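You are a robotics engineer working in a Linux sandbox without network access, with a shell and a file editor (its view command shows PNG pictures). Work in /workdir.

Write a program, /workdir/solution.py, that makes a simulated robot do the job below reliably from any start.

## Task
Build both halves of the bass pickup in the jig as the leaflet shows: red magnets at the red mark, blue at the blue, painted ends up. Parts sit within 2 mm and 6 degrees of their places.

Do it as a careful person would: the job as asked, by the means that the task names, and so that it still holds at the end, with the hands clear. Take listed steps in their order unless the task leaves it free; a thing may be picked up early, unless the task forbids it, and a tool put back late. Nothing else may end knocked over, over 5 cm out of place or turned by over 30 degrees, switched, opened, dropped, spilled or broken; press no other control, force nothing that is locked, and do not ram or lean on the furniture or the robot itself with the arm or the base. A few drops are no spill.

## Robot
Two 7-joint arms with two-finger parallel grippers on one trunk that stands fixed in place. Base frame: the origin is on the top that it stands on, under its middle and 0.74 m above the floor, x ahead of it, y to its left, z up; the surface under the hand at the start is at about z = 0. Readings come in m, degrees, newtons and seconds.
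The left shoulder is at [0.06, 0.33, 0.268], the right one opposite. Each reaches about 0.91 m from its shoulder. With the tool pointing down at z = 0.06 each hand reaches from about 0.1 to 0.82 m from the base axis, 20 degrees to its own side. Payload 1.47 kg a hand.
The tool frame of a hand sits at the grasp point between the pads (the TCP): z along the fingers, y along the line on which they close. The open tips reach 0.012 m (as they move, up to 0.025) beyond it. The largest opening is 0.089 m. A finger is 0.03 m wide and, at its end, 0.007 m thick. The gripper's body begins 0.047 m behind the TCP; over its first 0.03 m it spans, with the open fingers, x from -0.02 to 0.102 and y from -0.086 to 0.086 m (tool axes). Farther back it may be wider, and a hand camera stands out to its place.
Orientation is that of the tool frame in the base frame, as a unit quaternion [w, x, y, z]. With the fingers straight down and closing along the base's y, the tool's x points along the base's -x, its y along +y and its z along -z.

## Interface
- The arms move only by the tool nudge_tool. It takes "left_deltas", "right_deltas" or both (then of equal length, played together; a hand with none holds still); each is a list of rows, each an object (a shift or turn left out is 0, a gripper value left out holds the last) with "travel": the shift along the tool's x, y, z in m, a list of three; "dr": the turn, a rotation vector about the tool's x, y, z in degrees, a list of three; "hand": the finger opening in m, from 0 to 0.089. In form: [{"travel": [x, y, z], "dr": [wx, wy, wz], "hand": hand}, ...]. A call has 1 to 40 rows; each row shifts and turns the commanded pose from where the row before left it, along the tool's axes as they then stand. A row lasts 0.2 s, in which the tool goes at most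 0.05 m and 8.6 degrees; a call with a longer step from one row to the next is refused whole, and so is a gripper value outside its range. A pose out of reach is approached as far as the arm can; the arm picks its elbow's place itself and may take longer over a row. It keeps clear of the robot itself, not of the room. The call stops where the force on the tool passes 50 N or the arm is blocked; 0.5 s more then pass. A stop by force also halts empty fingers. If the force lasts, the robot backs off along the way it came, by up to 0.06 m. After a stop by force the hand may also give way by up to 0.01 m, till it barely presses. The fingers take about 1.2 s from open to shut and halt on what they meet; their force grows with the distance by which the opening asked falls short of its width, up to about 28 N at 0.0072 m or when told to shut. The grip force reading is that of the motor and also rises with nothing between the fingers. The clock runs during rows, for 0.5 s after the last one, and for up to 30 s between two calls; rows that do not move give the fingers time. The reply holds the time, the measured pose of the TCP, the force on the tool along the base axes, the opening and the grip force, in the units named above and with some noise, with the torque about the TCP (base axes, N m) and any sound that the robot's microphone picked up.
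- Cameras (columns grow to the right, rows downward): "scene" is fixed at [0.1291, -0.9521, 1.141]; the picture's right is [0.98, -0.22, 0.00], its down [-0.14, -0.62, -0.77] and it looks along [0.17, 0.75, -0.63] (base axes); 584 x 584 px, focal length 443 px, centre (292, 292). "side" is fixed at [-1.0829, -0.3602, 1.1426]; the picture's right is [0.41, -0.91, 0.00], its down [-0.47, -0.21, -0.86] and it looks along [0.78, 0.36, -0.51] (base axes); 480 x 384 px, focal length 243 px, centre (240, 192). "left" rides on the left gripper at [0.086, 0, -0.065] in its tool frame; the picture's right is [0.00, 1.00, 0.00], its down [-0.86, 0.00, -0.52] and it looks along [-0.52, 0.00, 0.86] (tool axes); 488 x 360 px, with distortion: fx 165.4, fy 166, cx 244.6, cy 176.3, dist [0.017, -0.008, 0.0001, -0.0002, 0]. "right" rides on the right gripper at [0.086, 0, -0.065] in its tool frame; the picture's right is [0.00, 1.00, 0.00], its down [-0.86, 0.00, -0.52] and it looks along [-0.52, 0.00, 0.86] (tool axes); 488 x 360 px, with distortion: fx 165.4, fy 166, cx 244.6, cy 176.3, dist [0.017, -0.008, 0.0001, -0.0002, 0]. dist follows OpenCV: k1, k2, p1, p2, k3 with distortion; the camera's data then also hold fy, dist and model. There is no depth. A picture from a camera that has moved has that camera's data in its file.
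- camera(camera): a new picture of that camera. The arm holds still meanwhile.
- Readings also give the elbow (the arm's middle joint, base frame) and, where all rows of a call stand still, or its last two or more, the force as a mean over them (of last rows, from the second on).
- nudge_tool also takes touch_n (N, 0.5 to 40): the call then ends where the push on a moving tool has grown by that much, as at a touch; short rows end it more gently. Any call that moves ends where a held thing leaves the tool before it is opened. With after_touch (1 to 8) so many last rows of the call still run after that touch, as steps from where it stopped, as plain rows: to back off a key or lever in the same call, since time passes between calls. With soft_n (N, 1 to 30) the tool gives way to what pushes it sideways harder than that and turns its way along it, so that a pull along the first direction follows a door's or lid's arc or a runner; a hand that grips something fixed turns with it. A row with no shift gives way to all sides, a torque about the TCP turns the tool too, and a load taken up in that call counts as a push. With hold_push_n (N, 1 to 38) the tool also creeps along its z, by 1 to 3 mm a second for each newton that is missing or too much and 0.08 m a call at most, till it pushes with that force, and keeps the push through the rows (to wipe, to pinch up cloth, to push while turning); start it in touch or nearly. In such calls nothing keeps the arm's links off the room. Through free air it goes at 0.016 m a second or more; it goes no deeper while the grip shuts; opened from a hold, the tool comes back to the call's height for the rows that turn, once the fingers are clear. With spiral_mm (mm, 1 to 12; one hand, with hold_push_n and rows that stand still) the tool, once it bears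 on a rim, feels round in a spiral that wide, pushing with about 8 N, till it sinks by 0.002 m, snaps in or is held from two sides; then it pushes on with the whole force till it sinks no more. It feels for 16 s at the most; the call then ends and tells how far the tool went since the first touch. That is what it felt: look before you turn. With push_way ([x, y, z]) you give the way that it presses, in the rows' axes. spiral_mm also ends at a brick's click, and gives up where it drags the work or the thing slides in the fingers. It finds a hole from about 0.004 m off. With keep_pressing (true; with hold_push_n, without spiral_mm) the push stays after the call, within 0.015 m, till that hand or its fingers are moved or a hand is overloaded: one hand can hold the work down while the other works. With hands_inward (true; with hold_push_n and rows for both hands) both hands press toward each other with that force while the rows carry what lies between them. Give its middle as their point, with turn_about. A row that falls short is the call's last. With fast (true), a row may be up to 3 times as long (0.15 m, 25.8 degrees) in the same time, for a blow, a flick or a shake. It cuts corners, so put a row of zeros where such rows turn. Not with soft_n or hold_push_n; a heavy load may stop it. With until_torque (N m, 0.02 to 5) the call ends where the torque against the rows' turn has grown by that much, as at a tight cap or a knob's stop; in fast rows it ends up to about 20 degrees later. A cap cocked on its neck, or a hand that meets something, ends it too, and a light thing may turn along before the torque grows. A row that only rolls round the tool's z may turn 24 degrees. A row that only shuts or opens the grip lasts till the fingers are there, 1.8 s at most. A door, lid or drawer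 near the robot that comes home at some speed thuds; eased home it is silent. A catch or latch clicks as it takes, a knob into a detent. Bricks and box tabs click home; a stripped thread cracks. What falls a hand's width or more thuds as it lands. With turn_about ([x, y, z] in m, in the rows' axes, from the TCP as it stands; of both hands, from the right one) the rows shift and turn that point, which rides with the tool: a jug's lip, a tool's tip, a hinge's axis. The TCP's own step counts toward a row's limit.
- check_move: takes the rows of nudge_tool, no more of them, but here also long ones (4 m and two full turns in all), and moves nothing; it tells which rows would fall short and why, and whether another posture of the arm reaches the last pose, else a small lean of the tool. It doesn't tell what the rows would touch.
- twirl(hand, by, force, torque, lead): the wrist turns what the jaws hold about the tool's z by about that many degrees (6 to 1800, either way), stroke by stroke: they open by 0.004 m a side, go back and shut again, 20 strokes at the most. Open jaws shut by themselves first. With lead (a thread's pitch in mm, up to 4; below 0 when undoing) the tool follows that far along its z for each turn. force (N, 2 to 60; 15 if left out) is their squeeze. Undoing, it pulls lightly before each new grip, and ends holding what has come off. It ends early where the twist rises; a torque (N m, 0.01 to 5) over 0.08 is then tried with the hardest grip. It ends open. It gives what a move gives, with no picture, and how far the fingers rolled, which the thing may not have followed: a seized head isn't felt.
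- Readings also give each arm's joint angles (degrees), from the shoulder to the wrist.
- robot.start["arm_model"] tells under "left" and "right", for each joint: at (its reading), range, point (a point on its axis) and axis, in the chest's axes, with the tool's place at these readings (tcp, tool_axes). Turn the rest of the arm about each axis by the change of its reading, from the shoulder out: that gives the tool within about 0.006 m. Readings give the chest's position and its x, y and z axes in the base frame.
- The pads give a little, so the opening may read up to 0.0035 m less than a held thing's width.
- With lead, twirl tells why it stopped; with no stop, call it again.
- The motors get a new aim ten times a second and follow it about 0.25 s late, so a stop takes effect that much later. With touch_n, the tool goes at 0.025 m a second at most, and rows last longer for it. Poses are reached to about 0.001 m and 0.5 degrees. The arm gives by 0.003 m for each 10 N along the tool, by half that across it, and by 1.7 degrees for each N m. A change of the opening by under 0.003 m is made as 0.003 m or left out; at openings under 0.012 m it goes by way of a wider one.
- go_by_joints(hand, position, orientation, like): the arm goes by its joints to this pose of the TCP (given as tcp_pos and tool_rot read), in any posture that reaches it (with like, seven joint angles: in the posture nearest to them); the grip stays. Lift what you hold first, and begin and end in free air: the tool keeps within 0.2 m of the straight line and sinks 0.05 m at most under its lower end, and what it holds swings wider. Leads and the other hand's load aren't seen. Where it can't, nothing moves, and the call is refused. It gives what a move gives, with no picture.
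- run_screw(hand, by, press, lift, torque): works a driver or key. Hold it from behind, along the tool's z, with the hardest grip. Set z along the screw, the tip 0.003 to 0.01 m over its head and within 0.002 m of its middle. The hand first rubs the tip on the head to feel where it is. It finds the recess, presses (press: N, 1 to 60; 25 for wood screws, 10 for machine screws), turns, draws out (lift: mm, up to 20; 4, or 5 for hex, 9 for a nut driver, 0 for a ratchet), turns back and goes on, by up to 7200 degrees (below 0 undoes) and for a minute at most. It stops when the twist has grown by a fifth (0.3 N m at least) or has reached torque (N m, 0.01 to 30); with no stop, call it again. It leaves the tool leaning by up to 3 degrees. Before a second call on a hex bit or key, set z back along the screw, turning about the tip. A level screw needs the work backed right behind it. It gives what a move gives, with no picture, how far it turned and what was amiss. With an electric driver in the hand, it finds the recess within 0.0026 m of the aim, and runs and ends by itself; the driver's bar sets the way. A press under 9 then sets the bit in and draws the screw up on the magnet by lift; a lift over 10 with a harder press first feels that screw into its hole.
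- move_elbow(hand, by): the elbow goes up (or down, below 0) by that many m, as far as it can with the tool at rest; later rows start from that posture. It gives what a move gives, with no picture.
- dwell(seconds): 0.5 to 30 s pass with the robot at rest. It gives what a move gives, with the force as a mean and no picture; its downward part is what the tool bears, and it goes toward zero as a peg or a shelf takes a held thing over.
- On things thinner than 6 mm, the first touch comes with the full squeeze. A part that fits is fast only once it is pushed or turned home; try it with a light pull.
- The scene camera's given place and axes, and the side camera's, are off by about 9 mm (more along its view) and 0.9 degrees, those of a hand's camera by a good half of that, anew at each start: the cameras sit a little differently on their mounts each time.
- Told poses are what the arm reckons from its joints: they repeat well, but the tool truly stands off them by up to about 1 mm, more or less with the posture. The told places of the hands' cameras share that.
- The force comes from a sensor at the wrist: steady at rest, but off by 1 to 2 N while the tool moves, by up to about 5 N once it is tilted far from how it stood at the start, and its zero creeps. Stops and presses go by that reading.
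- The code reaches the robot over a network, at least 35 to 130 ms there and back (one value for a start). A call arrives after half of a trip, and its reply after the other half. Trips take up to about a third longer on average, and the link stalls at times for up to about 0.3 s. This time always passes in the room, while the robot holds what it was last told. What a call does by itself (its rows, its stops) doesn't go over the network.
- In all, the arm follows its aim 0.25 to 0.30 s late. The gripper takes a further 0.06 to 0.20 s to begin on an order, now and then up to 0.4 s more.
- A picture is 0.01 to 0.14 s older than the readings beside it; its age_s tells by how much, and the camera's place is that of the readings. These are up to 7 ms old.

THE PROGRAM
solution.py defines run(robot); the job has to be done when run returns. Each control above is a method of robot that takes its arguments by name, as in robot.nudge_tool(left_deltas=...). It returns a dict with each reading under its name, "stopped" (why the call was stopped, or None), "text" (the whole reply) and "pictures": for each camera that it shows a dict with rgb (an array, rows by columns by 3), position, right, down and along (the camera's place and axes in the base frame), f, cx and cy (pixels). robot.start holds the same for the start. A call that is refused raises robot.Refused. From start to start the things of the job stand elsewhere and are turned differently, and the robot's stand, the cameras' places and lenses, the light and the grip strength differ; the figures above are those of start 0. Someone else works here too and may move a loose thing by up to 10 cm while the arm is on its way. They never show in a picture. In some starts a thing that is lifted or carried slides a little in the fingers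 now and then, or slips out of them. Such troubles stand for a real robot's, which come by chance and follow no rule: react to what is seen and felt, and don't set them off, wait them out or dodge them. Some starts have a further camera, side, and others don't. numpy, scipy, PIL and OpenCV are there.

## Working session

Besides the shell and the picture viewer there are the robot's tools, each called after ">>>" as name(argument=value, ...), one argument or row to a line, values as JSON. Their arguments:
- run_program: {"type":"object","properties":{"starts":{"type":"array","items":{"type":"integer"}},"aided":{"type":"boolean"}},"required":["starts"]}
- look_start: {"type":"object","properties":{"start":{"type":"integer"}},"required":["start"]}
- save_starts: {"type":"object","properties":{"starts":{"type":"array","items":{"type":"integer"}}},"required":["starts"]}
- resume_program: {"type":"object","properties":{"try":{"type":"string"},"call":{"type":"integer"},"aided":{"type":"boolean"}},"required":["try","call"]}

Start 0 reads:
clock: 0.0
left_tcp_pos: [0.4625, -0.0097, 0.3228]
left_tool_rot: [0.0, 0.0, 1.0, 0.0]
left_contact_force: [-0.1, 0.0, 0.2]
left_wrist_torque: [0.0, -0.01, 0.0]
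left_gripper_width: 0.0887
left_finger_force: 0.1
left_joint angles: [25.3, 9.8, 16.7, 89.9, -2.9, 80.7, -137.9]
left_elbow: [0.1439, 0.274, 0.5479]
right_tcp_pos: [0.0685, -0.7308, 0.2801]
right_tool_rot: [0.001, -0.001, 1.0, -0.001]
right_contact_force: [0.0, 0.0, -0.3]
right_wrist_torque: [-0.01, 0.01, 0.0]
right_gripper_width: 0.0887
right_finger_force: 0.2
right_joint angles: [-87.4, -14.9, -1.3, 123.8, -0.3, 71.0, 91.3]
right_elbow: [0.058, -0.3059, 0.5649]
chest position: [-0.0, 0.0002, 0.268]
chest axes: [[1.0, -0.0002, 0.0], [0.0002, 1.0, 0.0], [0.0, 0.0, 1.0]]
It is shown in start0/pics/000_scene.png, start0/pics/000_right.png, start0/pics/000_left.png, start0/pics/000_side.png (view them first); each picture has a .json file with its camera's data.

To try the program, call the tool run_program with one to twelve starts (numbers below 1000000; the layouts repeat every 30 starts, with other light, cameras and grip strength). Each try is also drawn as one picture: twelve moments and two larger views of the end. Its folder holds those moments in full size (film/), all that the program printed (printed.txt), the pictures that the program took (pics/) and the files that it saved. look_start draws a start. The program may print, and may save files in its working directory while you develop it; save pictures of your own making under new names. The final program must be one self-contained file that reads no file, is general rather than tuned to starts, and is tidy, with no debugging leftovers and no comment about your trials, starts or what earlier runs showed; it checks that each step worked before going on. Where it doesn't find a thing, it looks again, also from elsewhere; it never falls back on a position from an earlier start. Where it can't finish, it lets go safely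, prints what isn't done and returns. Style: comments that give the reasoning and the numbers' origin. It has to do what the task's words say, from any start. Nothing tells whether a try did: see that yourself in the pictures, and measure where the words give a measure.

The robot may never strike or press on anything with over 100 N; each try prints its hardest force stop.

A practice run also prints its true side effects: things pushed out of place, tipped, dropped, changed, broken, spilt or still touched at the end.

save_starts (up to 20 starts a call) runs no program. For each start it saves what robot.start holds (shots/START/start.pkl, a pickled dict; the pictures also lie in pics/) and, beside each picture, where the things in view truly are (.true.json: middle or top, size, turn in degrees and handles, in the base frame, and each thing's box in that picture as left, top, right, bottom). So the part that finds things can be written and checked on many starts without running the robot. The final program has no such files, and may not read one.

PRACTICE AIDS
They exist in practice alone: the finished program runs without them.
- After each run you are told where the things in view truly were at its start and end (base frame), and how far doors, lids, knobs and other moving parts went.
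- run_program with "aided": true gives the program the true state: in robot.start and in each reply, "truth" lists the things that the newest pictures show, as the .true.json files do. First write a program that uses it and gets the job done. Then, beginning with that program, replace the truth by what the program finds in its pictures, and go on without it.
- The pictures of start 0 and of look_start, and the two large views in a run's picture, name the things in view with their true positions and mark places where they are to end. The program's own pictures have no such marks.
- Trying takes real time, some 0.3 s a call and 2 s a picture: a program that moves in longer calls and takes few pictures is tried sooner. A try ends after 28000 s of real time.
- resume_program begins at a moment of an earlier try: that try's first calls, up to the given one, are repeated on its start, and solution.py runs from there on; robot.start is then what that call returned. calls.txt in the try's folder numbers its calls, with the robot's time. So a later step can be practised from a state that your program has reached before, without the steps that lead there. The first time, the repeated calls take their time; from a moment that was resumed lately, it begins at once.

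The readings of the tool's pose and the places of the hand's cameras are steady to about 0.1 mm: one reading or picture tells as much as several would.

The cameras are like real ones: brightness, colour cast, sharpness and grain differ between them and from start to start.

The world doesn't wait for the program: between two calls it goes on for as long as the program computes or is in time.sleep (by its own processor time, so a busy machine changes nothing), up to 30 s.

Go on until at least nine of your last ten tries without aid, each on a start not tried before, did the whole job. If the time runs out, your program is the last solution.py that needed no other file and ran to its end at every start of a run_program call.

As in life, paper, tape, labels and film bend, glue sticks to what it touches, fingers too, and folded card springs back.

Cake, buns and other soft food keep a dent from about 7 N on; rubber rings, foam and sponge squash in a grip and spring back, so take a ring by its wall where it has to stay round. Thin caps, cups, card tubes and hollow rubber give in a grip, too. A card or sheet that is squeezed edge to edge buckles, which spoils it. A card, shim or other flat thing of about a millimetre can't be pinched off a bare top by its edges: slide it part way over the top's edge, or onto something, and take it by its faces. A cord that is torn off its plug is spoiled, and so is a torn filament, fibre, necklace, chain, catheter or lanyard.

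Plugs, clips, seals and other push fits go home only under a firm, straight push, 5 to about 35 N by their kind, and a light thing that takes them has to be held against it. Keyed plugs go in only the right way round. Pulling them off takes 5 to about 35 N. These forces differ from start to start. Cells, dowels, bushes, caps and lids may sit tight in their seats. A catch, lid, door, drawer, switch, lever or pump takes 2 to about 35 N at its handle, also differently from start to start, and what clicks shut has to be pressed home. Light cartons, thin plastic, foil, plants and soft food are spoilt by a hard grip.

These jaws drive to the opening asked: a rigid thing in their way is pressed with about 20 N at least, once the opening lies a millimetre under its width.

```bash
cd /workdir; ls -laR . | head -50; for f in start0/pics/*.json; do echo $f; cat $f; echo; done; nproc; free -g; python3 -V; pip list 2>/dev/null
```

```text
.:
total 16
drwxr-xr-x  4 agent agent 4096 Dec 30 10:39 .
drwxr-xr-x 22 root  root  4096 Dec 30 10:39 ..
drwxr-xr-x  2 agent agent 4096 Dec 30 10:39 pics
drwxr-xr-x  3 agent agent 4096 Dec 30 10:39 start0

./pics:
total 8
drwxr-xr-x 2 agent agent 4096 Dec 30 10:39 .
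drwxr-xr-x 4 agent agent 4096 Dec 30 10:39 ..

./start0:
total 12
drwxr-xr-x 3 agent agent 4096 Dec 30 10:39 .
drwxr-xr-x 4 agent agent 4096 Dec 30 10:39 ..
drwxr-xr-x 2 agent agent 4096 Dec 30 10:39 pics

./start0/pics:
total 1460
drwxr-xr-x 2 agent agent   4096 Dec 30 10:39 .
drwxr-xr-x 3 agent agent   4096 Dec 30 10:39 ..
-rw-r--r-- 1 agent agent    271 Jan  1  1970 000_left.json
-rw-r--r-- 1 agent agent 263925 Jan  1  1970 000_left.png
-rw-r--r-- 1 agent agent    271 Jan  1  1970 000_right.json
-rw-r--r-- 1 agent agent 274851 Jan  1  1970 000_right.png
-rw-r--r-- 1 agent agent    198 Jan  1  1970 000_scene.json
-rw-r--r-- 1 agent agent 584987 Jan  1  1970 000_scene.png
-rw-r--r-- 1 agent agent    199 Jan  1  1970 000_side.json
-rw-r--r-- 1 agent agent 337548 Jan  1  1970 000_side.png
start0/pics/000_left.json
{"position": [0.3757, -0.0089, 0.3876], "right": [0.0004, 1.0, 0.0008], "down": [0.856, -0.0008, 0.5171], "along": [0.5171, 0.0006, -0.856], "f": 165.4, "cx": 244.6, "cy": 176.3, "fy": 166.0, "dist": [0.017, -0.008, 0.0001, -0.0002, 0], "model": "radial", "age_s": 0.074}
start0/pics/000_right.json
{"position": [-0.0178, -0.7313, 0.3444], "right": [-0.0018, 1.0, -0.001], "down": [0.8554, 0.0021, 0.5181], "along": [0.5181, 0.0, -0.8554], "f": 165.4, "cx": 244.6, "cy": 176.3, "fy": 166.0, "dist": [0.017, -0.008, 0.0001, -0.0002, 0], "model": "radial", "age_s": 0.074}
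start0/pics/000_scene.json
{"position": [0.1291, -0.9521, 1.141], "right": [0.9756, -0.2196, 0.0], "down": [-0.1392, -0.6183, -0.7735], "along": [0.1699, 0.7546, -0.6338], "f": 443.1, "cx": 292.0, "cy": 292.0, "age_s": 0.065}
start0/pics/000_side.json
{"position": [-1.0829, -0.3602, 1.1426], "right": [0.4142, -0.9102, 0.0], "down": [-0.4669, -0.2125, -0.8584], "along": [0.7813, 0.3556, -0.513], "f": 243.3, "cx": 240.0, "cy": 192.0, "age_s": 0.072}
2
               total        used        free      shared  buff/cache   available
Mem:               3           0           3           0           0           3
Swap:              0           0           0
Python 3.13.15
```

View /workdir/start0/pics/000_scene.png

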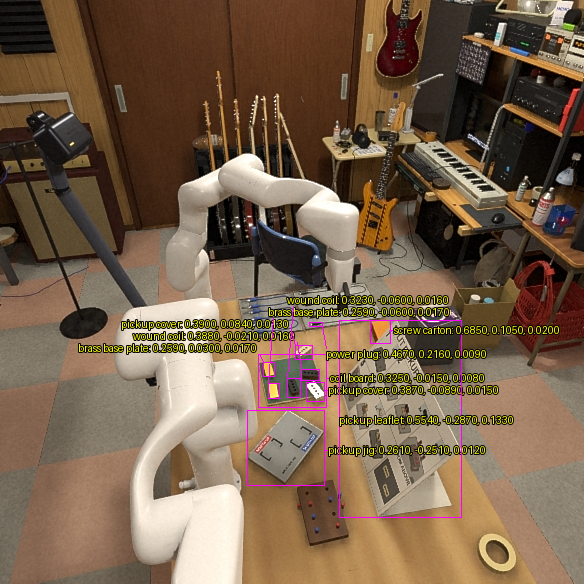

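View /workdir/start0/pics/000_left.png

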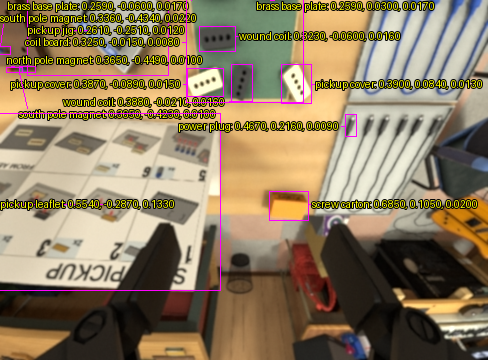

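View /workdir/start0/pics/000_right.png

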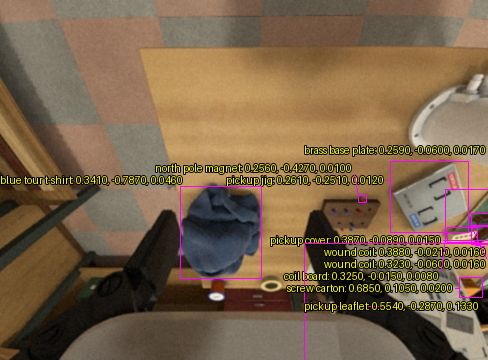

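View /workdir/start0/pics/000_side.png

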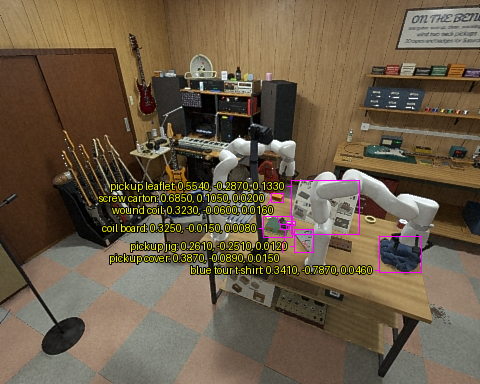

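>>> save_starts(
  starts=[0,1,2,3,4,5,6,7,8,9,10,11,12,13,14,15,16,17,18,19],
)

```text
shots/0: start.pkl, pics/000_scene.true.json, pics/000_right.true.json, pics/000_left.true.json, pics/000_side.true.json
shots/1: start.pkl, pics/000_scene.true.json, pics/000_right.true.json, pics/000_left.true.json, pics/000_side.true.json
shots/2: start.pkl, pics/000_scene.true.json, pics/000_right.true.json, pics/000_left.true.json, pics/000_side.true.json
shots/3: start.pkl, pics/000_scene.true.json, pics/000_right.true.json, pics/000_left.true.json, pics/000_side.true.json
shots/4: start.pkl, pics/000_scene.true.json, pics/000_right.true.json, pics/000_left.true.json, pics/000_side.true.json
shots/5: start.pkl, pics/000_scene.true.json, pics/000_right.true.json, pics/000_left.true.json, pics/000_side.true.json
shots/6: start.pkl, pics/000_scene.true.json, pics/000_right.true.json, pics/000_left.true.json, pics/000_side.true.json
shots/7: start.pkl, pics/000_scene.true.json, pics/000_right.true.json, pics/000_left.true.json, pics/000_side.true.json
shots/8: start.pkl, pics/000_scene.true.json, pics/000_right.true.json, pics/000_left.true.json, pics/000_side.true.json
shots/9: start.pkl, pics/000_scene.true.json, pics/000_right.true.json, pics/000_left.true.json, pics/000_side.true.json
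shots/10: start.pkl, pics/000_scene.true.json, pics/000_right.true.json, pics/000_left.true.json, pics/000_side.true.json
shots/11: start.pkl, pics/000_scene.true.json, pics/000_right.true.json, pics/000_left.true.json, pics/000_side.true.json
shots/12: start.pkl, pics/000_scene.true.json, pics/000_right.true.json, pics/000_left.true.json, pics/000_side.true.json
shots/13: start.pkl, pics/000_scene.true.json, pics/000_right.true.json, pics/000_left.true.json, pics/000_side.true.json
shots/14: start.pkl, pics/000_scene.true.json, pics/000_right.true.json, pics/000_left.true.json, pics/000_side.true.json
shots/15: start.pkl, pics/000_scene.true.json, pics/000_right.true.json, pics/000_left.true.json, pics/000_side.true.json
shots/16: start.pkl, pics/000_scene.true.json, pics/000_right.true.json, pics/000_left.true.json, pics/000_side.true.json
shots/17: start.pkl, pics/000_scene.true.json, pics/000_right.true.json, pics/000_left.true.json, pics/000_side.true.json
shots/18: start.pkl, pics/000_scene.true.json, pics/000_right.true.json, pics/000_left.true.json, pics/000_side.true.json
shots/19: start.pkl, pics/000_scene.true.json, pics/000_right.true.json, pics/000_left.true.json, pics/000_side.true.json
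```

```bash
cd /workdir; ls -R shots | head -40; for f in shots/0/pics/*.true.json; do echo $f; cat $f; echo; done
```

```text
shots:
0
1
10
11
12
13
14
15
16
17
18
19
2
3
4
5
6
7
8
9

shots/0:
pics
start.pkl

shots/0/pics:
000_left.json
000_left.png
000_left.true.json
000_right.json
000_right.png
000_right.true.json
000_scene.json
000_scene.png
000_scene.true.json
000_side.json
000_side.png
000_side.true.json

shots/0/pics/000_left.true.json
{"time_s": 0.0, "things": [{"name": "pickup jig", "centre": [0.261, -0.251, 0.012], "size": [0.19, 0.13, 0.023], "yaw": 42.0, "tilt": 0, "foot_top_z": [0.0, 0.023], "box": [27, -19, 168, 75]}, {"name": "brass base plate", "centre": [0.259, 0.03, 0.017], "size": [0.056, 0.026, 0.002], "yaw": -87.0, "tilt": 0, "foot_top_z": [0.016, 0.018], "box": [256, -19, 293, -2]}, {"name": "wound coil", "centre": [0.388, -0.021, 0.016], "size": [0.056, 0.026, 0.016], "yaw": 162.0, "tilt": 0, "foot_top_z": [0.008, 0.024], "box": [231, 64, 252, 101]}, {"name": "pickup cover", "centre": [0.39, 0.084, 0.013], "size": [0.061, 0.031, 0.014], "yaw": 39.0, "tilt": 12, "foot_top_z": [0.0, 0.027], "box": [281, 64, 311, 103]}, {"name": "north pole magnet", "centre": [0.256, -0.427, 0.01], "size": [0.008, 0.008, 0.02], "yaw": 155.0, "tilt": 0, "foot_top_z": [0.0, 0.02]}, {"name": "north pole magnet", "centre": [0.365, -0.449, 0.01], "size": [0.008, 0.008, 0.02], "yaw": -121.0, "tilt": 0, "foot_top_z": [0.0, 0.02], "box": [6, 67, 22, 72]}, {"name": "brass base plate", "centre": [0.259, -0.06, 0.017], "size": [0.056, 0.026, 0.002], "yaw": -92.0, "tilt": 0, "foot_top_z": [0.016, 0.018], "box": [195, -19, 233, -3]}, {"name": "wound coil", "centre": [0.323, -0.06, 0.016], "size": [0.056, 0.026, 0.016], "yaw": -85.0, "tilt": 0, "foot_top_z": [0.008, 0.024], "box":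 [199, 26, 235, 51]}, {"name": "pickup cover", "centre": [0.387, -0.089, 0.015], "size": [0.061, 0.031, 0.014], "yaw": 108.0, "tilt": 0, "foot_top_z": [0.008, 0.022], "box": [187, 68, 223, 96]}, {"name": "south pole magnet", "centre": [0.365, -0.423, 0.01], "size": [0.008, 0.008, 0.02], "yaw": -149.0, "tilt": 0, "foot_top_z": [0.0, 0.02], "box": [19, 66, 35, 72]}, {"name": "south pole magnet", "centre": [0.336, -0.434, 0.022], "size": [0.008, 0.008, 0.02], "yaw": -90.0, "tilt": 0, "foot_top_z": [0.012, 0.032], "box": [-4, 46, 10, 54]}, {"name": "coil board", "centre": [0.325, -0.015, 0.008], "size": [0.18, 0.19, 0.016], "yaw": -90.0, "tilt": 0, "foot_top_z": [0.0, 0.016], "box": [186, -19, 303, 102]}, {"name": "blue tour t-shirt", "centre": [0.341, -0.787, 0.046], "corners": [[0.443, -0.691, 0.015], [0.246, -0.706, 0.005], [0.224, -0.832, 0.01], [0.427, -0.874, 0.068]], "top_z": 0.141, "own_corners": [[0.383, -0.688, 0.002], [0.365, -0.72, 0.002], [0.301, -0.69, 0.031], [0.315, -0.691, 0.004]], "lies_open": 0.12, "neck": [0.32, -0.845, 0.079]}, {"name": "pickup leaflet", "centre": [0.554, -0.287, 0.133], "size": [0.42, 0.193, 0.265], "yaw": -94.0, "tilt": 0, "foot_top_z": [0.0, 0.265], "box": [-15, 113, 220, 290]}, {"name": "power plug", "centre": [0.467, 0.216, 0.009], "size": [0.011, 0.011, 0.046], "yaw": -90.0, "tilt": 91, "foot_top_z": [0.004, 0.015], "box": [345, 114, 356, 136]}, {"name": "screw carton", "centre": [0.685, 0.105, 0.02], "size": [0.09, 0.06, 0.04], "yaw": -96.0, "tilt": 0, "foot_top_z": [0.0, 0.04], "box": [269, 191, 308, 220]}]}
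shots/0/pics/000_right.true.json
{"time_s": 0.0, "things": [{"name": "pickup jig", "centre": [0.261, -0.251, 0.012], "size": [0.19, 0.13, 0.023], "yaw": 42.0, "tilt": 0, "foot_top_z": [0.0, 0.023], "box": [390, 161, 468, 232]}, {"name": "brass base plate", "centre": [0.259, 0.03, 0.017], "size": [0.056, 0.026, 0.002], "yaw": -87.0, "tilt": 0, "foot_top_z": [0.016, 0.018]}, {"name": "wound coil", "centre": [0.388, -0.021, 0.016], "size": [0.056, 0.026, 0.016], "yaw": 162.0, "tilt": 0, "foot_top_z": [0.008, 0.024], "box": [471, 225, 498, 244]}, {"name": "pickup cover", "centre": [0.39, 0.084, 0.013], "size": [0.061, 0.031, 0.014], "yaw": 39.0, "tilt": 12, "foot_top_z": [0.0, 0.027]}, {"name": "north pole magnet", "centre": [0.256, -0.427, 0.01], "size": [0.008, 0.008, 0.02], "yaw": 155.0, "tilt": 0, "foot_top_z": [0.0, 0.02], "box": [358, 195, 366, 202]}, {"name": "north pole magnet", "centre": [0.365, -0.449, 0.01], "size": [0.008, 0.008, 0.02], "yaw": -121.0, "tilt": 0, "foot_top_z": [0.0, 0.02]}, {"name": "brass base plate", "centre": [0.259, -0.06, 0.017], "size": [0.056, 0.026, 0.002], "yaw": -92.0, "tilt": 0, "foot_top_z": [0.016, 0.018], "box": [491, 197, 504, 206]}, {"name": "wound coil", "centre": [0.323, -0.06, 0.016], "size": [0.056, 0.026, 0.016], "yaw": -85.0, "tilt": 0, "foot_top_z": [0.008, 0.024], "box": [471, 213, 502, 226]}, {"name": "pickup cover", "centre": [0.387, -0.089, 0.015], "size": [0.061, 0.031, 0.014], "yaw": 108.0, "tilt": 0, "foot_top_z": [0.008, 0.022], "box": [447, 227, 477, 242]}, {"name": "south pole magnet", "centre": [0.365, -0.423, 0.01], "size": [0.008, 0.008, 0.02], "yaw": -149.0, "tilt": 0, "foot_top_z": [0.0, 0.02]}, {"name": "south pole magnet", "centre": [0.336, -0.434, 0.022], "size": [0.008, 0.008, 0.02], "yaw": -90.0, "tilt":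 0, "foot_top_z": [0.012, 0.032]}, {"name": "coil board", "centre": [0.325, -0.015, 0.008], "size": [0.18, 0.19, 0.016], "yaw": -90.0, "tilt": 0, "foot_top_z": [0.0, 0.016], "box": [445, 189, 504, 240]}, {"name": "blue tour t-shirt", "centre": [0.341, -0.787, 0.046], "corners": [[0.443, -0.691, 0.015], [0.246, -0.706, 0.005], [0.224, -0.832, 0.01], [0.427, -0.874, 0.068]], "top_z": 0.141, "own_corners": [[0.383, -0.688, 0.002], [0.365, -0.72, 0.002], [0.301, -0.69, 0.031], [0.315, -0.691, 0.004]], "lies_open": 0.12, "neck": [0.32, -0.845, 0.079], "box": [180, 186, 261, 278]}, {"name": "pickup leaflet", "centre": [0.554, -0.287, 0.133], "size": [0.42, 0.193, 0.265], "yaw": -94.0, "tilt": 0, "foot_top_z": [0.0, 0.265], "box": [304, 243, 502, 372]}, {"name": "power plug", "centre": [0.467, 0.216, 0.009], "size": [0.011, 0.011, 0.046], "yaw": -90.0, "tilt": 91, "foot_top_z": [0.004, 0.015]}, {"name": "screw carton", "centre": [0.685, 0.105, 0.02], "size": [0.09, 0.06, 0.04], "yaw": -96.0, "tilt": 0, "foot_top_z": [0.0, 0.04], "box": [459, 277, 482, 297]}]}
shots/0/pics/000_scene.true.json
{"time_s": 0.0, "things": [{"name": "pickup jig", "centre": [0.261, -0.251, 0.012], "size": [0.19, 0.13, 0.023], "yaw": 42.0, "tilt": 0, "foot_top_z": [0.0, 0.023], "box": [247, 410, 324, 485]}, {"name": "brass base plate", "centre": [0.259, 0.03, 0.017], "size": [0.056, 0.026, 0.002], "yaw": -87.0, "tilt": 0, "foot_top_z": [0.016, 0.018], "box": [263, 362, 274, 376]}, {"name": "wound coil", "centre": [0.388, -0.021, 0.016], "size": [0.056, 0.026, 0.016], "yaw": 162.0, "tilt": 0, "foot_top_z": [0.008, 0.024], "box": [301, 369, 319, 380]}, {"name": "pickup cover", "centre": [0.39, 0.084, 0.013], "size": [0.061, 0.031, 0.014], "yaw": 39.0, "tilt": 12, "foot_top_z": [0.0, 0.027], "box": [295,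 345, 312, 359]}, {"name": "north pole magnet", "centre": [0.256, -0.427, 0.01], "size": [0.008, 0.008, 0.02], "yaw": 155.0, "tilt": 0, "foot_top_z": [0.0, 0.02]}, {"name": "north pole magnet", "centre": [0.365, -0.449, 0.01], "size": [0.008, 0.008, 0.02], "yaw": -121.0, "tilt": 0, "foot_top_z": [0.0, 0.02]}, {"name": "brass base plate", "centre": [0.259, -0.06, 0.017], "size": [0.056, 0.026, 0.002], "yaw": -92.0, "tilt": 0, "foot_top_z": [0.016, 0.018], "box": [268, 383, 279, 398]}, {"name": "wound coil", "centre": [0.323, -0.06, 0.016], "size": [0.056, 0.026, 0.016], "yaw": -85.0, "tilt": 0, "foot_top_z": [0.008, 0.024], "box": [287, 378, 300, 397]}, {"name": "pickup cover", "centre": [0.387, -0.089, 0.015], "size": [0.061, 0.031, 0.014], "yaw": 108.0, "tilt": 0, "foot_top_z": [0.008, 0.022], "box": [306, 382, 324, 401]}, {"name": "south pole magnet", "centre": [0.365, -0.423, 0.01], "size": [0.008, 0.008, 0.02], "yaw": -149.0, "tilt": 0, "foot_top_z": [0.0, 0.02]}, {"name": "south pole magnet", "centre": [0.336, -0.434, 0.022], "size": [0.008, 0.008, 0.02], "yaw": -90.0, "tilt": 0, "foot_top_z": [0.012, 0.032]}, {"name": "coil board", "centre": [0.325, -0.015, 0.008], "size": [0.18, 0.19, 0.016], "yaw": -90.0, "tilt": 0, "foot_top_z": [0.0, 0.016], "box": [258, 354, 326, 407]}, {"name": "blue tour t-shirt", "centre": [0.341, -0.787, 0.046], "corners": [[0.443, -0.691, 0.015], [0.246, -0.706, 0.005], [0.224, -0.832, 0.01], [0.427, -0.874, 0.068]], "top_z": 0.141, "own_corners": [[0.383, -0.688, 0.002], [0.365, -0.72, 0.002], [0.301, -0.69, 0.031], [0.315, -0.691, 0.004]], "lies_open": 0.12, "neck": [0.32, -0.845, 0.079]}, {"name": "pickup leaflet", "centre": [0.554, -0.287, 0.133], "size": [0.42, 0.193, 0.265], "yaw": -94.0, "tilt": 0, "foot_top_z": [0.0, 0.265], "box":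 [339, 320, 461, 517]}, {"name": "power plug", "centre": [0.467, 0.216, 0.009], "size": [0.011, 0.011, 0.046], "yaw": -90.0, "tilt": 91, "foot_top_z": [0.004, 0.015], "box": [309, 322, 322, 326]}, {"name": "screw carton", "centre": [0.685, 0.105, 0.02], "size": [0.09, 0.06, 0.04], "yaw": -96.0, "tilt": 0, "foot_top_z": [0.0, 0.04], "box": [370, 320, 390, 343]}]}
shots/0/pics/000_side.true.json
{"time_s": 0.0, "things": [{"name": "pickup jig", "centre": [0.261, -0.251, 0.012], "size": [0.19, 0.13, 0.023], "yaw": 42.0, "tilt": 0, "foot_top_z": [0.0, 0.023], "box": [294, 229, 313, 252]}, {"name": "brass base plate", "centre": [0.259, 0.03, 0.017], "size": [0.056, 0.026, 0.002], "yaw": -87.0, "tilt": 0, "foot_top_z": [0.016, 0.018]}, {"name": "wound coil", "centre": [0.388, -0.021, 0.016], "size": [0.056, 0.026, 0.016], "yaw": 162.0, "tilt": 0, "foot_top_z": [0.008, 0.024]}, {"name": "pickup cover", "centre": [0.39, 0.084, 0.013], "size": [0.061, 0.031, 0.014], "yaw": 39.0, "tilt": 12, "foot_top_z": [0.0, 0.027]}, {"name": "north pole magnet", "centre": [0.256, -0.427, 0.01], "size": [0.008, 0.008, 0.02], "yaw": 155.0, "tilt": 0, "foot_top_z": [0.0, 0.02]}, {"name": "north pole magnet", "centre": [0.365, -0.449, 0.01], "size": [0.008, 0.008, 0.02], "yaw": -121.0, "tilt": 0, "foot_top_z": [0.0, 0.02]}, {"name": "brass base plate", "centre": [0.259, -0.06, 0.017], "size": [0.056, 0.026, 0.002], "yaw": -92.0, "tilt": 0, "foot_top_z": [0.016, 0.018]}, {"name": "wound coil", "centre": [0.323, -0.06, 0.016], "size": [0.056, 0.026, 0.016], "yaw": -85.0, "tilt": 0, "foot_top_z": [0.008, 0.024], "box": [280, 224, 288, 229]}, {"name": "pickup cover", "centre": [0.387, -0.089, 0.015], "size": [0.061, 0.031, 0.014], "yaw": 108.0, "tilt": 0, "foot_top_z": [0.008, 0.022], "box": [286, 221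, 295, 225]}, {"name": "south pole magnet", "centre": [0.365, -0.423, 0.01], "size": [0.008, 0.008, 0.02], "yaw": -149.0, "tilt": 0, "foot_top_z": [0.0, 0.02]}, {"name": "south pole magnet", "centre": [0.336, -0.434, 0.022], "size": [0.008, 0.008, 0.02], "yaw": -90.0, "tilt": 0, "foot_top_z": [0.012, 0.032]}, {"name": "coil board", "centre": [0.325, -0.015, 0.008], "size": [0.18, 0.19, 0.016], "yaw": -90.0, "tilt": 0, "foot_top_z": [0.0, 0.016], "box": [263, 216, 292, 237]}, {"name": "blue tour t-shirt", "centre": [0.341, -0.787, 0.046], "corners": [[0.443, -0.691, 0.015], [0.246, -0.706, 0.005], [0.224, -0.832, 0.01], [0.427, -0.874, 0.068]], "top_z": 0.141, "own_corners": [[0.383, -0.688, 0.002], [0.365, -0.72, 0.002], [0.301, -0.69, 0.031], [0.315, -0.691, 0.004]], "lies_open": 0.12, "neck": [0.32, -0.845, 0.079], "box": [379, 236, 421, 272]}, {"name": "pickup leaflet", "centre": [0.554, -0.287, 0.133], "size": [0.42, 0.193, 0.265], "yaw": -94.0, "tilt": 0, "foot_top_z": [0.0, 0.265], "box": [291, 180, 359, 234]}, {"name": "power plug", "centre": [0.467, 0.216, 0.009], "size": [0.011, 0.011, 0.046], "yaw": -90.0, "tilt": 91, "foot_top_z": [0.004, 0.015]}, {"name": "screw carton", "centre": [0.685, 0.105, 0.02], "size": [0.09, 0.06, 0.04], "yaw": -96.0, "tilt": 0, "foot_top_z": [0.0, 0.04], "box": [271, 193, 283, 202]}]}
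```

>>> save_starts(
  starts=[20,21,22,23,24,25,26,27,28,29],
)

```text
shots/20: start.pkl, pics/000_scene.true.json, pics/000_right.true.json, pics/000_left.true.json, pics/000_side.true.json
shots/21: start.pkl, pics/000_scene.true.json, pics/000_right.true.json, pics/000_left.true.json, pics/000_side.true.json
shots/22: start.pkl, pics/000_scene.true.json, pics/000_right.true.json, pics/000_left.true.json, pics/000_side.true.json
shots/23: start.pkl, pics/000_scene.true.json, pics/000_right.true.json, pics/000_left.true.json, pics/000_side.true.json
shots/24: start.pkl, pics/000_scene.true.json, pics/000_right.true.json, pics/000_left.true.json, pics/000_side.true.json
shots/25: start.pkl, pics/000_scene.true.json, pics/000_right.true.json, pics/000_left.true.json, pics/000_side.true.json
shots/26: start.pkl, pics/000_scene.true.json, pics/000_right.true.json, pics/000_left.true.json, pics/000_side.true.json
shots/27: start.pkl, pics/000_scene.true.json, pics/000_right.true.json, pics/000_left.true.json, pics/000_side.true.json
shots/28: start.pkl, pics/000_scene.true.json, pics/000_right.true.json, pics/000_left.true.json, pics/000_side.true.json
shots/29: start.pkl, pics/000_scene.true.json, pics/000_right.true.json, pics/000_left.true.json, pics/000_side.true.json
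```

```bash
cd /workdir; cat > lib0.py <<'E'
import pickle, json, glob, numpy as np, cv2
def things(s):
    out={}
    for f in glob.glob(f'shots/{s}/pics/*.true.json'):
        for t in json.load(open(f))['things']:
            out[(t['name'],tuple(t['centre']))]=t
    return list(out.values())
E
python3 - <<'E'
from lib0 import *
d=pickle.load(open('shots/0/start.pkl','rb'))
for k,v in d.items():
    if k=='pictures':
        for c,p in v.items(): print(c,{a:(b.shape if a=='rgb' else b) for a,b in p.items()})
    else: print(k,repr(v))
for s in range(30):
    d=pickle.load(open(f'shots/{s}/start.pkl','rb'))
    print('==',s,list(d['pictures']),d['left_tcp_pos'],d['right_tcp_pos'],d['chest position'])
    if s<6:
      for t in sorted(things(s),key=lambda t:t['name']):
        print('   ',t['name'],t['centre'],t.get('size'),t.get('yaw'),t.get('tilt'))
E
```

```text
stopped None
text 'clock: 0.0\nleft_tcp_pos: [0.4625, -0.0097, 0.3228]\nleft_tool_rot: [0.0, 0.0, 1.0, 0.0]\nleft_contact_force: [-0.1, 0.0, 0.2]\nleft_wrist_torque: [0.0, -0.01, 0.0]\nleft_gripper_width: 0.0887\nleft_finger_force: 0.1\nleft_joint angles: [25.3, 9.8, 16.7, 89.9, -2.9, 80.7, -137.9]\nleft_elbow: [0.1439, 0.274, 0.5479]\nright_tcp_pos: [0.0685, -0.7308, 0.2801]\nright_tool_rot: [0.001, -0.001, 1.0, -0.001]\nright_contact_force: [0.0, 0.0, -0.3]\nright_wrist_torque: [-0.01, 0.01, 0.0]\nright_gripper_width: 0.0887\nright_finger_force: 0.2\nright_joint angles: [-87.4, -14.9, -1.3, 123.8, -0.3, 71.0, 91.3]\nright_elbow: [0.058, -0.3059, 0.5649]\nchest position: [-0.0, 0.0002, 0.268]\nchest axes: [[1.0, -0.0002, 0.0], [0.0002, 1.0, 0.0], [0.0, 0.0, 1.0]]'
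clock 0.0
left_tcp_pos [0.4625, -0.0097, 0.3228]
left_tool_rot [0.0, 0.0, 1.0, 0.0]
left_contact_force [-0.1, 0.0, 0.2]
left_wrist_torque [0.0, -0.01, 0.0]
left_gripper_width 0.0887
left_finger_force 0.1
left_joint angles [25.3, 9.8, 16.7, 89.9, -2.9, 80.7, -137.9]
left_elbow [0.1439, 0.274, 0.5479]
right_tcp_pos [0.0685, -0.7308, 0.2801]
right_tool_rot [0.001, -0.001, 1.0, -0.001]
right_contact_force [0.0, 0.0, -0.3]
right_wrist_torque [-0.01, 0.01, 0.0]
right_gripper_width 0.0887
right_finger_force 0.2
right_joint angles [-87.4, -14.9, -1.3, 123.8, -0.3, 71.0, 91.3]
right_elbow [0.058, -0.3059, 0.5649]
chest position [-0.0, 0.0002, 0.268]
chest axes [[1.0, -0.0002, 0.0], [0.0002, 1.0, 0.0], [0.0, 0.0, 1.0]]
scene {'position': array([ 0.1291, -0.9521,  1.141 ]), 'right': array([ 0.9756, -0.2196,  0.    ]), 'down': array([-0.1392, -0.6183, -0.7735]), 'along': array([ 0.1699,  0.7546, -0.6338]), 'f': 443.1, 'cx': 292.0, 'cy': 292.0, 'age_s': 0.065, 'rgb': (584, 584, 3)}
right {'position': array([-0.0178, -0.7313,  0.3444]), 'right': array([-0.0018,  1.    , -0.001 ]), 'down': array([0.8554, 0.0021, 0.5181]), 'along': array([ 0.5181,  0.    , -0.8554]), 'f': 165.4, 'cx': 244.6, 'cy': 176.3, 'fy': 166.0, 'dist': array([ 0.017 , -0.008 ,  0.0001, -0.0002,  0.    ]), 'model': 'radial', 'age_s': 0.074, 'rgb': (360, 488, 3)}
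left {'position': array([ 0.3757, -0.0089,  0.3876]), 'right': array([4.e-04, 1.e+00, 8.e-04]), 'down': array([ 8.560e-01, -8.000e-04,  5.171e-01]), 'along': array([ 5.171e-01,  6.000e-04, -8.560e-01]), 'f': 165.4, 'cx': 244.6, 'cy': 176.3, 'fy': 166.0, 'dist': array([ 0.017 , -0.008 ,  0.0001, -0.0002,  0.    ]), 'model': 'radial', 'age_s': 0.074, 'rgb': (360, 488, 3)}
side {'position': array([-1.0829, -0.3602,  1.1426]), 'right': array([ 0.4142, -0.9102,  0.    ]), 'down': array([-0.4669, -0.2125, -0.8584]), 'along': array([ 0.7813,  0.3556, -0.513 ]), 'f': 243.3, 'cx': 240.0, 'cy': 192.0, 'age_s': 0.072, 'rgb': (384, 480, 3)}
arm_model {'left': {'at': [25.27, 9.83, 16.66, 89.85, -2.87, 80.72, -137.85], 'range': [[-175.0, 175.0], [-116.0, 118.0], [-175.0, 175.0], [-3.0, 181.0], [-175.0, 175.0], [-95.0, 178.0], [-175.0, 175.0]], 'point': [[0.06, 0.33, 0.0], [0.06, 0.33, 0.0], [0.1052, 0.3086, 0.2887], [0.1436, 0.2739, 0.2801], [0.4061, 0.0415, 0.3014], [0.4061, 0.0415, 0.3014], [0.4624, -0.0095, 0.2044]], 'axis': [[0.0, 0.0, -1.0], [0.4268, 0.9043, 0.0], [-0.1544, 0.0729, -0.9853], [0.6644, 0.7458, -0.0489], [-0.7317, 0.6623, 0.161], [0.6712, 0.7413, 0.0005], [-0.0005, -0.0002, 1.0]], 'slides': [False, False, False, False, False, False, False], 'tcp': [0.4625, -0.0094, 0.0546], 'tool_axes': [[-1.0, 0.0002, -0.0005], [0.0002, 1.0, 0.0002], [0.0005, 0.0002, -1.0]]}, 'right': {'at': [-87.42, -14.88, -1.25, 123.82, -0.25, 70.97, 91.34], 'range': [[-175.0, 175.0], [-116.0, 118.0], [-175.0, 175.0], [-3.0, 181.0], [-175.0, 175.0], [-95.0, 178.0], [-175.0, 175.0]], 'point': [[0.06, -0.33, 0.0], [0.06, -0.33, 0.0], [0.0566, -0.2548, 0.2832], [0.0578, -0.3056, 0.2967], [0.0663, -0.6546, 0.2588], [0.0663, -0.6546, 0.2588], [0.0684, -0.7307, 0.1619]], 'axis': [[0.0, 0.0, 1.0], [0.999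, 0.0451, 0.0], [-0.0116, 0.2565, 0.9665], [0.9997, 0.0239, 0.0056], [0.0245, -0.9455, -0.3247], [0.9997, 0.0254, 0.0014], [0.0015, -0.0014, -1.0]], 'slides': [False, False, False, False, False, False, False], 'tcp': [0.0686, -0.7309, 0.0121], 'tool_axes': [[-1.0, -0.0019, -0.0015], [-0.0019, 1.0, -0.0014], [0.0015, -0.0014, -1.0]]}}
== 0 ['scene', 'right', 'left', 'side'] [0.4625, -0.0097, 0.3228] [0.0685, -0.7308, 0.2801] [-0.0, 0.0002, 0.268]
    blue tour t-shirt [0.341, -0.787, 0.046] None None None
    brass base plate [0.259, 0.03, 0.017] [0.056, 0.026, 0.002] -87.0 0
    brass base plate [0.259, -0.06, 0.017] [0.056, 0.026, 0.002] -92.0 0
    coil board [0.325, -0.015, 0.008] [0.18, 0.19, 0.016] -90.0 0
    north pole magnet [0.256, -0.427, 0.01] [0.008, 0.008, 0.02] 155.0 0
    north pole magnet [0.365, -0.449, 0.01] [0.008, 0.008, 0.02] -121.0 0
    pickup cover [0.39, 0.084, 0.013] [0.061, 0.031, 0.014] 39.0 12
    pickup cover [0.387, -0.089, 0.015] [0.061, 0.031, 0.014] 108.0 0
    pickup jig [0.261, -0.251, 0.012] [0.19, 0.13, 0.023] 42.0 0
    pickup leaflet [0.554, -0.287, 0.133] [0.42, 0.193, 0.265] -94.0 0
    power plug [0.467, 0.216, 0.009] [0.011, 0.011, 0.046] -90.0 91
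    screw carton [0.685, 0.105, 0.02] [0.09, 0.06, 0.04] -96.0 0
    south pole magnet [0.365, -0.423, 0.01] [0.008, 0.008, 0.02] -149.0 0
    south pole magnet [0.336, -0.434, 0.022] [0.008, 0.008, 0.02] -90.0 0
    wound coil [0.388, -0.021, 0.016] [0.056, 0.026, 0.016] 162.0 0
    wound coil [0.323, -0.06, 0.016] [0.056, 0.026, 0.016] -85.0 0
== 1 ['scene', 'right', 'left', 'side'] [0.3828, 0.0826, 0.3354] [0.3994, -0.2342, 0.3047] [-0.0, -0.0001, 0.2681]
    brass base plate [0.209, 0.18, 0.017] [0.056, 0.026, 0.002] -87.0 0
    brass base plate [0.209, 0.09, 0.017] [0.056, 0.026, 0.002] -92.0 0
    north pole magnet [0.19, -0.27, 0.004] [0.008, 0.008, 0.02] -82.0 90
    north pole magnet [0.234, -0.284, 0.022] [0.008, 0.008, 0.02] -90.0 0
    north pole magnet [0.286, -0.316, 0.022] [0.008, 0.008, 0.02] -90.0 0
    north pole magnet [0.315, -0.307, 0.01] [0.008, 0.008, 0.02] -3.0 0
    pickup cover [0.248, 0.296, 0.007] [0.061, 0.031, 0.014] 132.0 0
    pickup cover [0.337, 0.09, 0.015] [0.061, 0.031, 0.014] -96.0 0
    pickup jig [0.221, -0.093, 0.012] [0.19, 0.13, 0.023] -36.0 0
    pickup leaflet [0.497, -0.086, 0.133] [0.42, 0.193, 0.265] -89.0 0
    south pole magnet [0.286, -0.252, 0.022] [0.008, 0.008, 0.02] -90.0 0
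    south pole magnet [0.314, -0.256, 0.01] [0.008, 0.008, 0.02] 72.0 0
    south pole magnet [0.234, -0.316, 0.022] [0.008, 0.008, 0.02] -90.0 0
    south pole magnet [0.234, -0.348, 0.022] [0.008, 0.008, 0.02] -90.0 0
    wound coil [0.272, 0.154, 0.016] [0.056, 0.026, 0.016] -90.0 0
    wound coil [0.343, 0.164, 0.016] [0.056, 0.026, 0.016] 10.0 0
== 2 ['scene', 'right', 'left', 'side'] [0.4625, -0.0072, 0.2829] [0.1976, -0.7062, 0.299] [0.0002, -0.0001, 0.2681]
    brass base plate [0.259, 0.08, 0.017] [0.056, 0.026, 0.002] -87.0 0
    brass base plate [0.259, -0.01, 0.017] [0.056, 0.026, 0.002] -92.0 0
    north pole magnet [0.252, -0.343, 0.01] [0.008, 0.008, 0.02] 152.0 0
    north pole magnet [0.284, -0.384, 0.022] [0.008, 0.008, 0.02] -90.0 0
    north pole magnet [0.336, -0.416, 0.022] [0.008, 0.008, 0.02] -90.0 0
    north pole magnet [0.365, -0.44, 0.01] [0.008, 0.008, 0.02] -46.0 0
    pickup cover [0.389, 0.141, 0.012] [0.061, 0.031, 0.014] 156.0 11
    pickup cover [0.378, -0.065, 0.012] [0.061, 0.031, 0.014] 180.0 20
    pickup jig [0.26, -0.208, 0.012] [0.19, 0.13, 0.023] 21.0 0
    pickup leaflet [0.534, -0.192, 0.133] [0.42, 0.193, 0.265] -90.0 0
    south pole magnet [0.365, -0.329, 0.01] [0.008, 0.008, 0.02] -123.0 0
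    south pole magnet [0.336, -0.384, 0.022] [0.008, 0.008, 0.02] -90.0 0
    south pole magnet [0.252, -0.447, 0.01] [0.008, 0.008, 0.02] 145.0 0
    south pole magnet [0.284, -0.448, 0.022] [0.008, 0.008, 0.02] -90.0 0
    wound coil [0.309, 0.19, 0.008] [0.056, 0.026, 0.016] -90.0 0
    wound coil [0.411, 0.063, 0.016] [0.056, 0.026, 0.016] 16.0 0
== 3 ['scene', 'right', 'left', 'side'] [0.463, 0.0057, 0.2935] [0.3879, -0.4955, 0.3184] [-0.0001, -0.0001, 0.2681]
    brass base plate [0.259, 0.08, 0.017] [0.056, 0.026, 0.002] -87.0 0
    brass base plate [0.259, -0.01, 0.017] [0.056, 0.026, 0.002] -92.0 0
    north pole magnet [0.295, -0.322, 0.01] [0.008, 0.008, 0.02] -123.0 0
    north pole magnet [0.253, -0.321, 0.01] [0.008, 0.008, 0.02] 151.0 0
    north pole magnet [0.362, -0.42, 0.01] [0.008, 0.008, 0.02] 118.0 0
    north pole magnet [0.364, -0.389, 0.01] [0.008, 0.008, 0.02] -42.0 0
    pickup cover [0.387, 0.08, 0.015] [0.061, 0.031, 0.014] -88.0 0
    pickup cover [0.389, -0.048, 0.015] [0.061, 0.031, 0.014] -50.0 0
    pickup jig [0.31, -0.19, 0.012] [0.19, 0.13, 0.023] -90.0 0
    pickup leaflet [0.547, -0.179, 0.133] [0.42, 0.193, 0.265] -94.0 0
    south pole magnet [0.336, -0.352, 0.022] [0.008, 0.008, 0.02] -90.0 0
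    south pole magnet [0.356, -0.322, 0.01] [0.008, 0.008, 0.02] -25.0 0
    south pole magnet [0.284, -0.416, 0.022] [0.008, 0.008, 0.02] -90.0 0
    south pole magnet [0.258, -0.446, 0.01] [0.008, 0.008, 0.02] 116.0 0
    wound coil [0.351, 0.193, 0.008] [0.056, 0.026, 0.016] 66.0 0
    wound coil [0.323, -0.01, 0.016] [0.056, 0.026, 0.016] -85.0 0
== 4 ['scene', 'right', 'left', 'side'] [0.4289, 0.1734, 0.3034] [0.3999, -0.2324, 0.2997] [0.0, 0.0, 0.268]
    brass base plate [0.259, 0.23, 0.017] [0.056, 0.026, 0.002] -87.0 0
    brass base plate [0.259, 0.14, 0.017] [0.056, 0.026, 0.002] -92.0 0
    magnet stand [0.311, -0.252, 0.009] [0.14, 0.096, 0.018] -94.0 0
    north pole magnet [0.288, -0.202, 0.022] [0.008, 0.008, 0.02] -94.0 0
    north pole magnet [0.245, -0.243, 0.004] [0.008, 0.008, 0.02] -56.0 90
    north pole magnet [0.335, -0.27, 0.022] [0.008, 0.008, 0.02] -94.0 0
    north pole magnet [0.333, -0.301, 0.022] [0.008, 0.008, 0.02] -94.0 0
    pickup cover [0.307, 0.312, 0.007] [0.061, 0.031, 0.014] 172.0 0
    pickup cover [0.387, 0.14, 0.015] [0.061, 0.031, 0.014] -96.0 0
    pickup jig [0.255, -0.036, 0.012] [0.19, 0.13, 0.023] -58.0 0
    south pole magnet [0.34, -0.206, 0.022] [0.008, 0.008, 0.02] -94.0 0
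    south pole magnet [0.368, -0.194, 0.01] [0.008, 0.008, 0.02] 26.0 0
    south pole magnet [0.24, -0.275, 0.004] [0.008, 0.008, 0.02] -63.0 90
    south pole magnet [0.284, -0.325, 0.01] [0.008, 0.008, 0.02] 77.0 0
    wound coil [0.323, 0.23, 0.016] [0.056, 0.026, 0.016] -94.0 0
    wound coil [0.326, 0.155, 0.016] [0.056, 0.026, 0.016] 98.0 0
== 5 ['scene', 'right', 'left', 'side'] [0.3855, -0.0701, 0.3067] [0.3688, -0.4345, 0.3313] [0.0, 0.0001, 0.268]
    brass base plate [0.259, 0.03, 0.017] [0.056, 0.026, 0.002] -87.0 0
    brass base plate [0.259, -0.06, 0.017] [0.056, 0.026, 0.002] -92.0 0
    coil board [0.325, -0.015, 0.008] [0.18, 0.19, 0.016] -90.0 0
    north pole magnet [0.257, -0.386, 0.01] [0.008, 0.008, 0.02] 16.0 0
    north pole magnet [0.284, -0.434, 0.022] [0.008, 0.008, 0.02] -90.0 0
    north pole magnet [0.367, -0.437, 0.01] [0.008, 0.008, 0.02] 71.0 0
    north pole magnet [0.335, -0.525, 0.01] [0.008, 0.008, 0.02] 151.0 0
    pickup cover [0.259, 0.142, 0.007] [0.061, 0.031, 0.014] 2.0 0
    pickup cover [0.417, 0.053, 0.015] [0.061, 0.031, 0.014] -173.0 0
    pickup jig [0.245, -0.23, 0.012] [0.19, 0.13, 0.023] -138.0 0
    south pole magnet [0.35, -0.376, 0.01] [0.008, 0.008, 0.02] -99.0 0
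    south pole magnet [0.336, -0.434, 0.022] [0.008, 0.008, 0.02] -90.0 0
    south pole magnet [0.284, -0.466, 0.022] [0.008, 0.008, 0.02] -90.0 0
    south pole magnet [0.292, -0.527, 0.01] [0.008, 0.008, 0.02] 38.0 0
    wound coil [0.323, 0.03, 0.016] [0.056, 0.026, 0.016] -94.0 0
    wound coil [0.323, -0.06, 0.016] [0.056, 0.026, 0.016] -85.0 0
== 6 ['scene', 'right', 'left', 'side'] [0.3875, 0.0624, 0.3269] [0.4521, -0.4065, 0.3164] [0.0001, -0.0001, 0.2681]
== 7 ['scene', 'right', 'left', 'side'] [0.4371, 0.1518, 0.2463] [0.4313, -0.2581, 0.3042] [0.0002, -0.0001, 0.2678]
== 8 ['scene', 'right', 'left', 'side'] [0.4619, 0.0261, 0.2805] [0.3423, -0.3114, 0.3508] [-0.0, 0.0001, 0.268]
== 9 ['scene', 'right', 'left', 'side'] [0.4587, -0.0608, 0.2469] [0.0681, -0.7303, 0.3078] [0.0001, -0.0, 0.268]
== 10 ['scene', 'right', 'left', 'side'] [0.4386, 0.1476, 0.2712] [0.4138, -0.2069, 0.2883] [0.0001, 0.0, 0.2679]
== 11 ['scene', 'right', 'left', 'side'] [0.3903, 0.0316, 0.3027] [0.3293, -0.2112, 0.3525] [-0.0001, -0.0001, 0.2681]
== 12 ['scene', 'right', 'left', 'side'] [0.4593, 0.0556, 0.2225] [0.3288, -0.2117, 0.3525] [-0.0, -0.0, 0.2681]
== 13 ['scene', 'right', 'left', 'side'] [0.3817, 0.0872, 0.3309] [0.3568, -0.1614, 0.3495] [-0.0001, -0.0001, 0.268]
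== 14 ['scene', 'right', 'left', 'side'] [0.3718, 0.1219, 0.3458] [0.3494, -0.1779, 0.3487] [-0.0001, 0.0003, 0.2679]
== 15 ['scene', 'right', 'left', 'side'] [0.3634, 0.1469, 0.3334] [0.3561, -0.1624, 0.3397] [0.0, 0.0001, 0.268]
== 16 ['scene', 'right', 'left', 'side'] [0.3524, 0.1714, 0.3474] [0.4122, -0.2106, 0.2889] [0.0001, -0.0001, 0.268]
== 17 ['scene', 'right', 'left', 'side'] [0.3871, 0.056, 0.3156] [0.48, -0.3485, 0.2562] [-0.0, -0.0001, 0.268]
== 18 ['scene', 'right', 'left', 'side'] [0.4465, 0.1236, 0.2661] [0.403, -0.2275, 0.3081] [-0.0001, 0.0001, 0.2679]
== 19 ['scene', 'right', 'left', 'side'] [0.3654, 0.1391, 0.3349] [0.3939, -0.2421, 0.3348] [-0.0001, -0.0001, 0.2682]
== 20 ['scene', 'right', 'left', 'side'] [0.4623, -0.0166, 0.3369] [0.073, -0.7303, 0.2608] [0.0, -0.0001, 0.2681]
== 21 ['scene', 'right', 'left', 'side'] [0.4546, -0.0849, 0.2851] [0.0678, -0.7303, 0.2485] [0.0001, 0.0001, 0.268]
== 22 ['scene', 'right', 'left', 'side'] [0.3881, -0.0498, 0.3251] [0.0679, -0.7302, 0.279] [-0.0, 0.0001, 0.2678]
== 23 ['scene', 'right', 'left', 'side'] [0.4628, -0.0105, 0.2715] [0.0687, -0.7303, 0.3525] [0.0, -0.0, 0.268]
== 24 ['scene', 'right', 'left', 'side'] [0.4487, 0.1135, 0.2747] [0.3827, -0.2598, 0.3147] [0.0001, -0.0001, 0.268]
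== 25 ['scene', 'right', 'left', 'side'] [0.3861, 0.0673, 0.2886] [0.4751, -0.4354, 0.3017] [0.0002, 0.0, 0.2682]
== 26 ['scene', 'right', 'left', 'side'] [0.445, 0.1261, 0.2562] [0.4673, -0.2618, 0.2428] [0.0, -0.0001, 0.268]
== 27 ['scene', 'right', 'left', 'side'] [0.3642, 0.1445, 0.3313] [0.4569, -0.2051, 0.2436] [-0.0, -0.0, 0.268]
== 28 ['scene', 'right', 'left', 'side'] [0.439, 0.1473, 0.2774] [0.4107, -0.2134, 0.2687] [0.0001, -0.0001, 0.268]
== 29 ['scene', 'right', 'left', 'side'] [0.3898, -0.0344, 0.2934] [0.3806, -0.3927, 0.3226] [0.0002, -0.0, 0.2679]
```

```bash
cd /workdir; mkdir -p v; python3 - <<'E'
from lib0 import *
def sheet(ims,n):
    while len(ims)%n: ims.append(np.zeros_like(ims[0]))
    return np.vstack([np.hstack(ims[i:i+n]) for i in range(0,len(ims),n)])
ims=[cv2.imread(f'shots/{s}/pics/000_scene.png') for s in range(1,7)]
cv2.imwrite('v/a.png',sheet(ims,3))
ims=[cv2.imread(f'shots/{s}/pics/000_{c}.png') for s in range(1,7) for c in('right','left')]
cv2.imwrite('v/b.png',sheet(ims,4))
E
```

```text
(no output)
```

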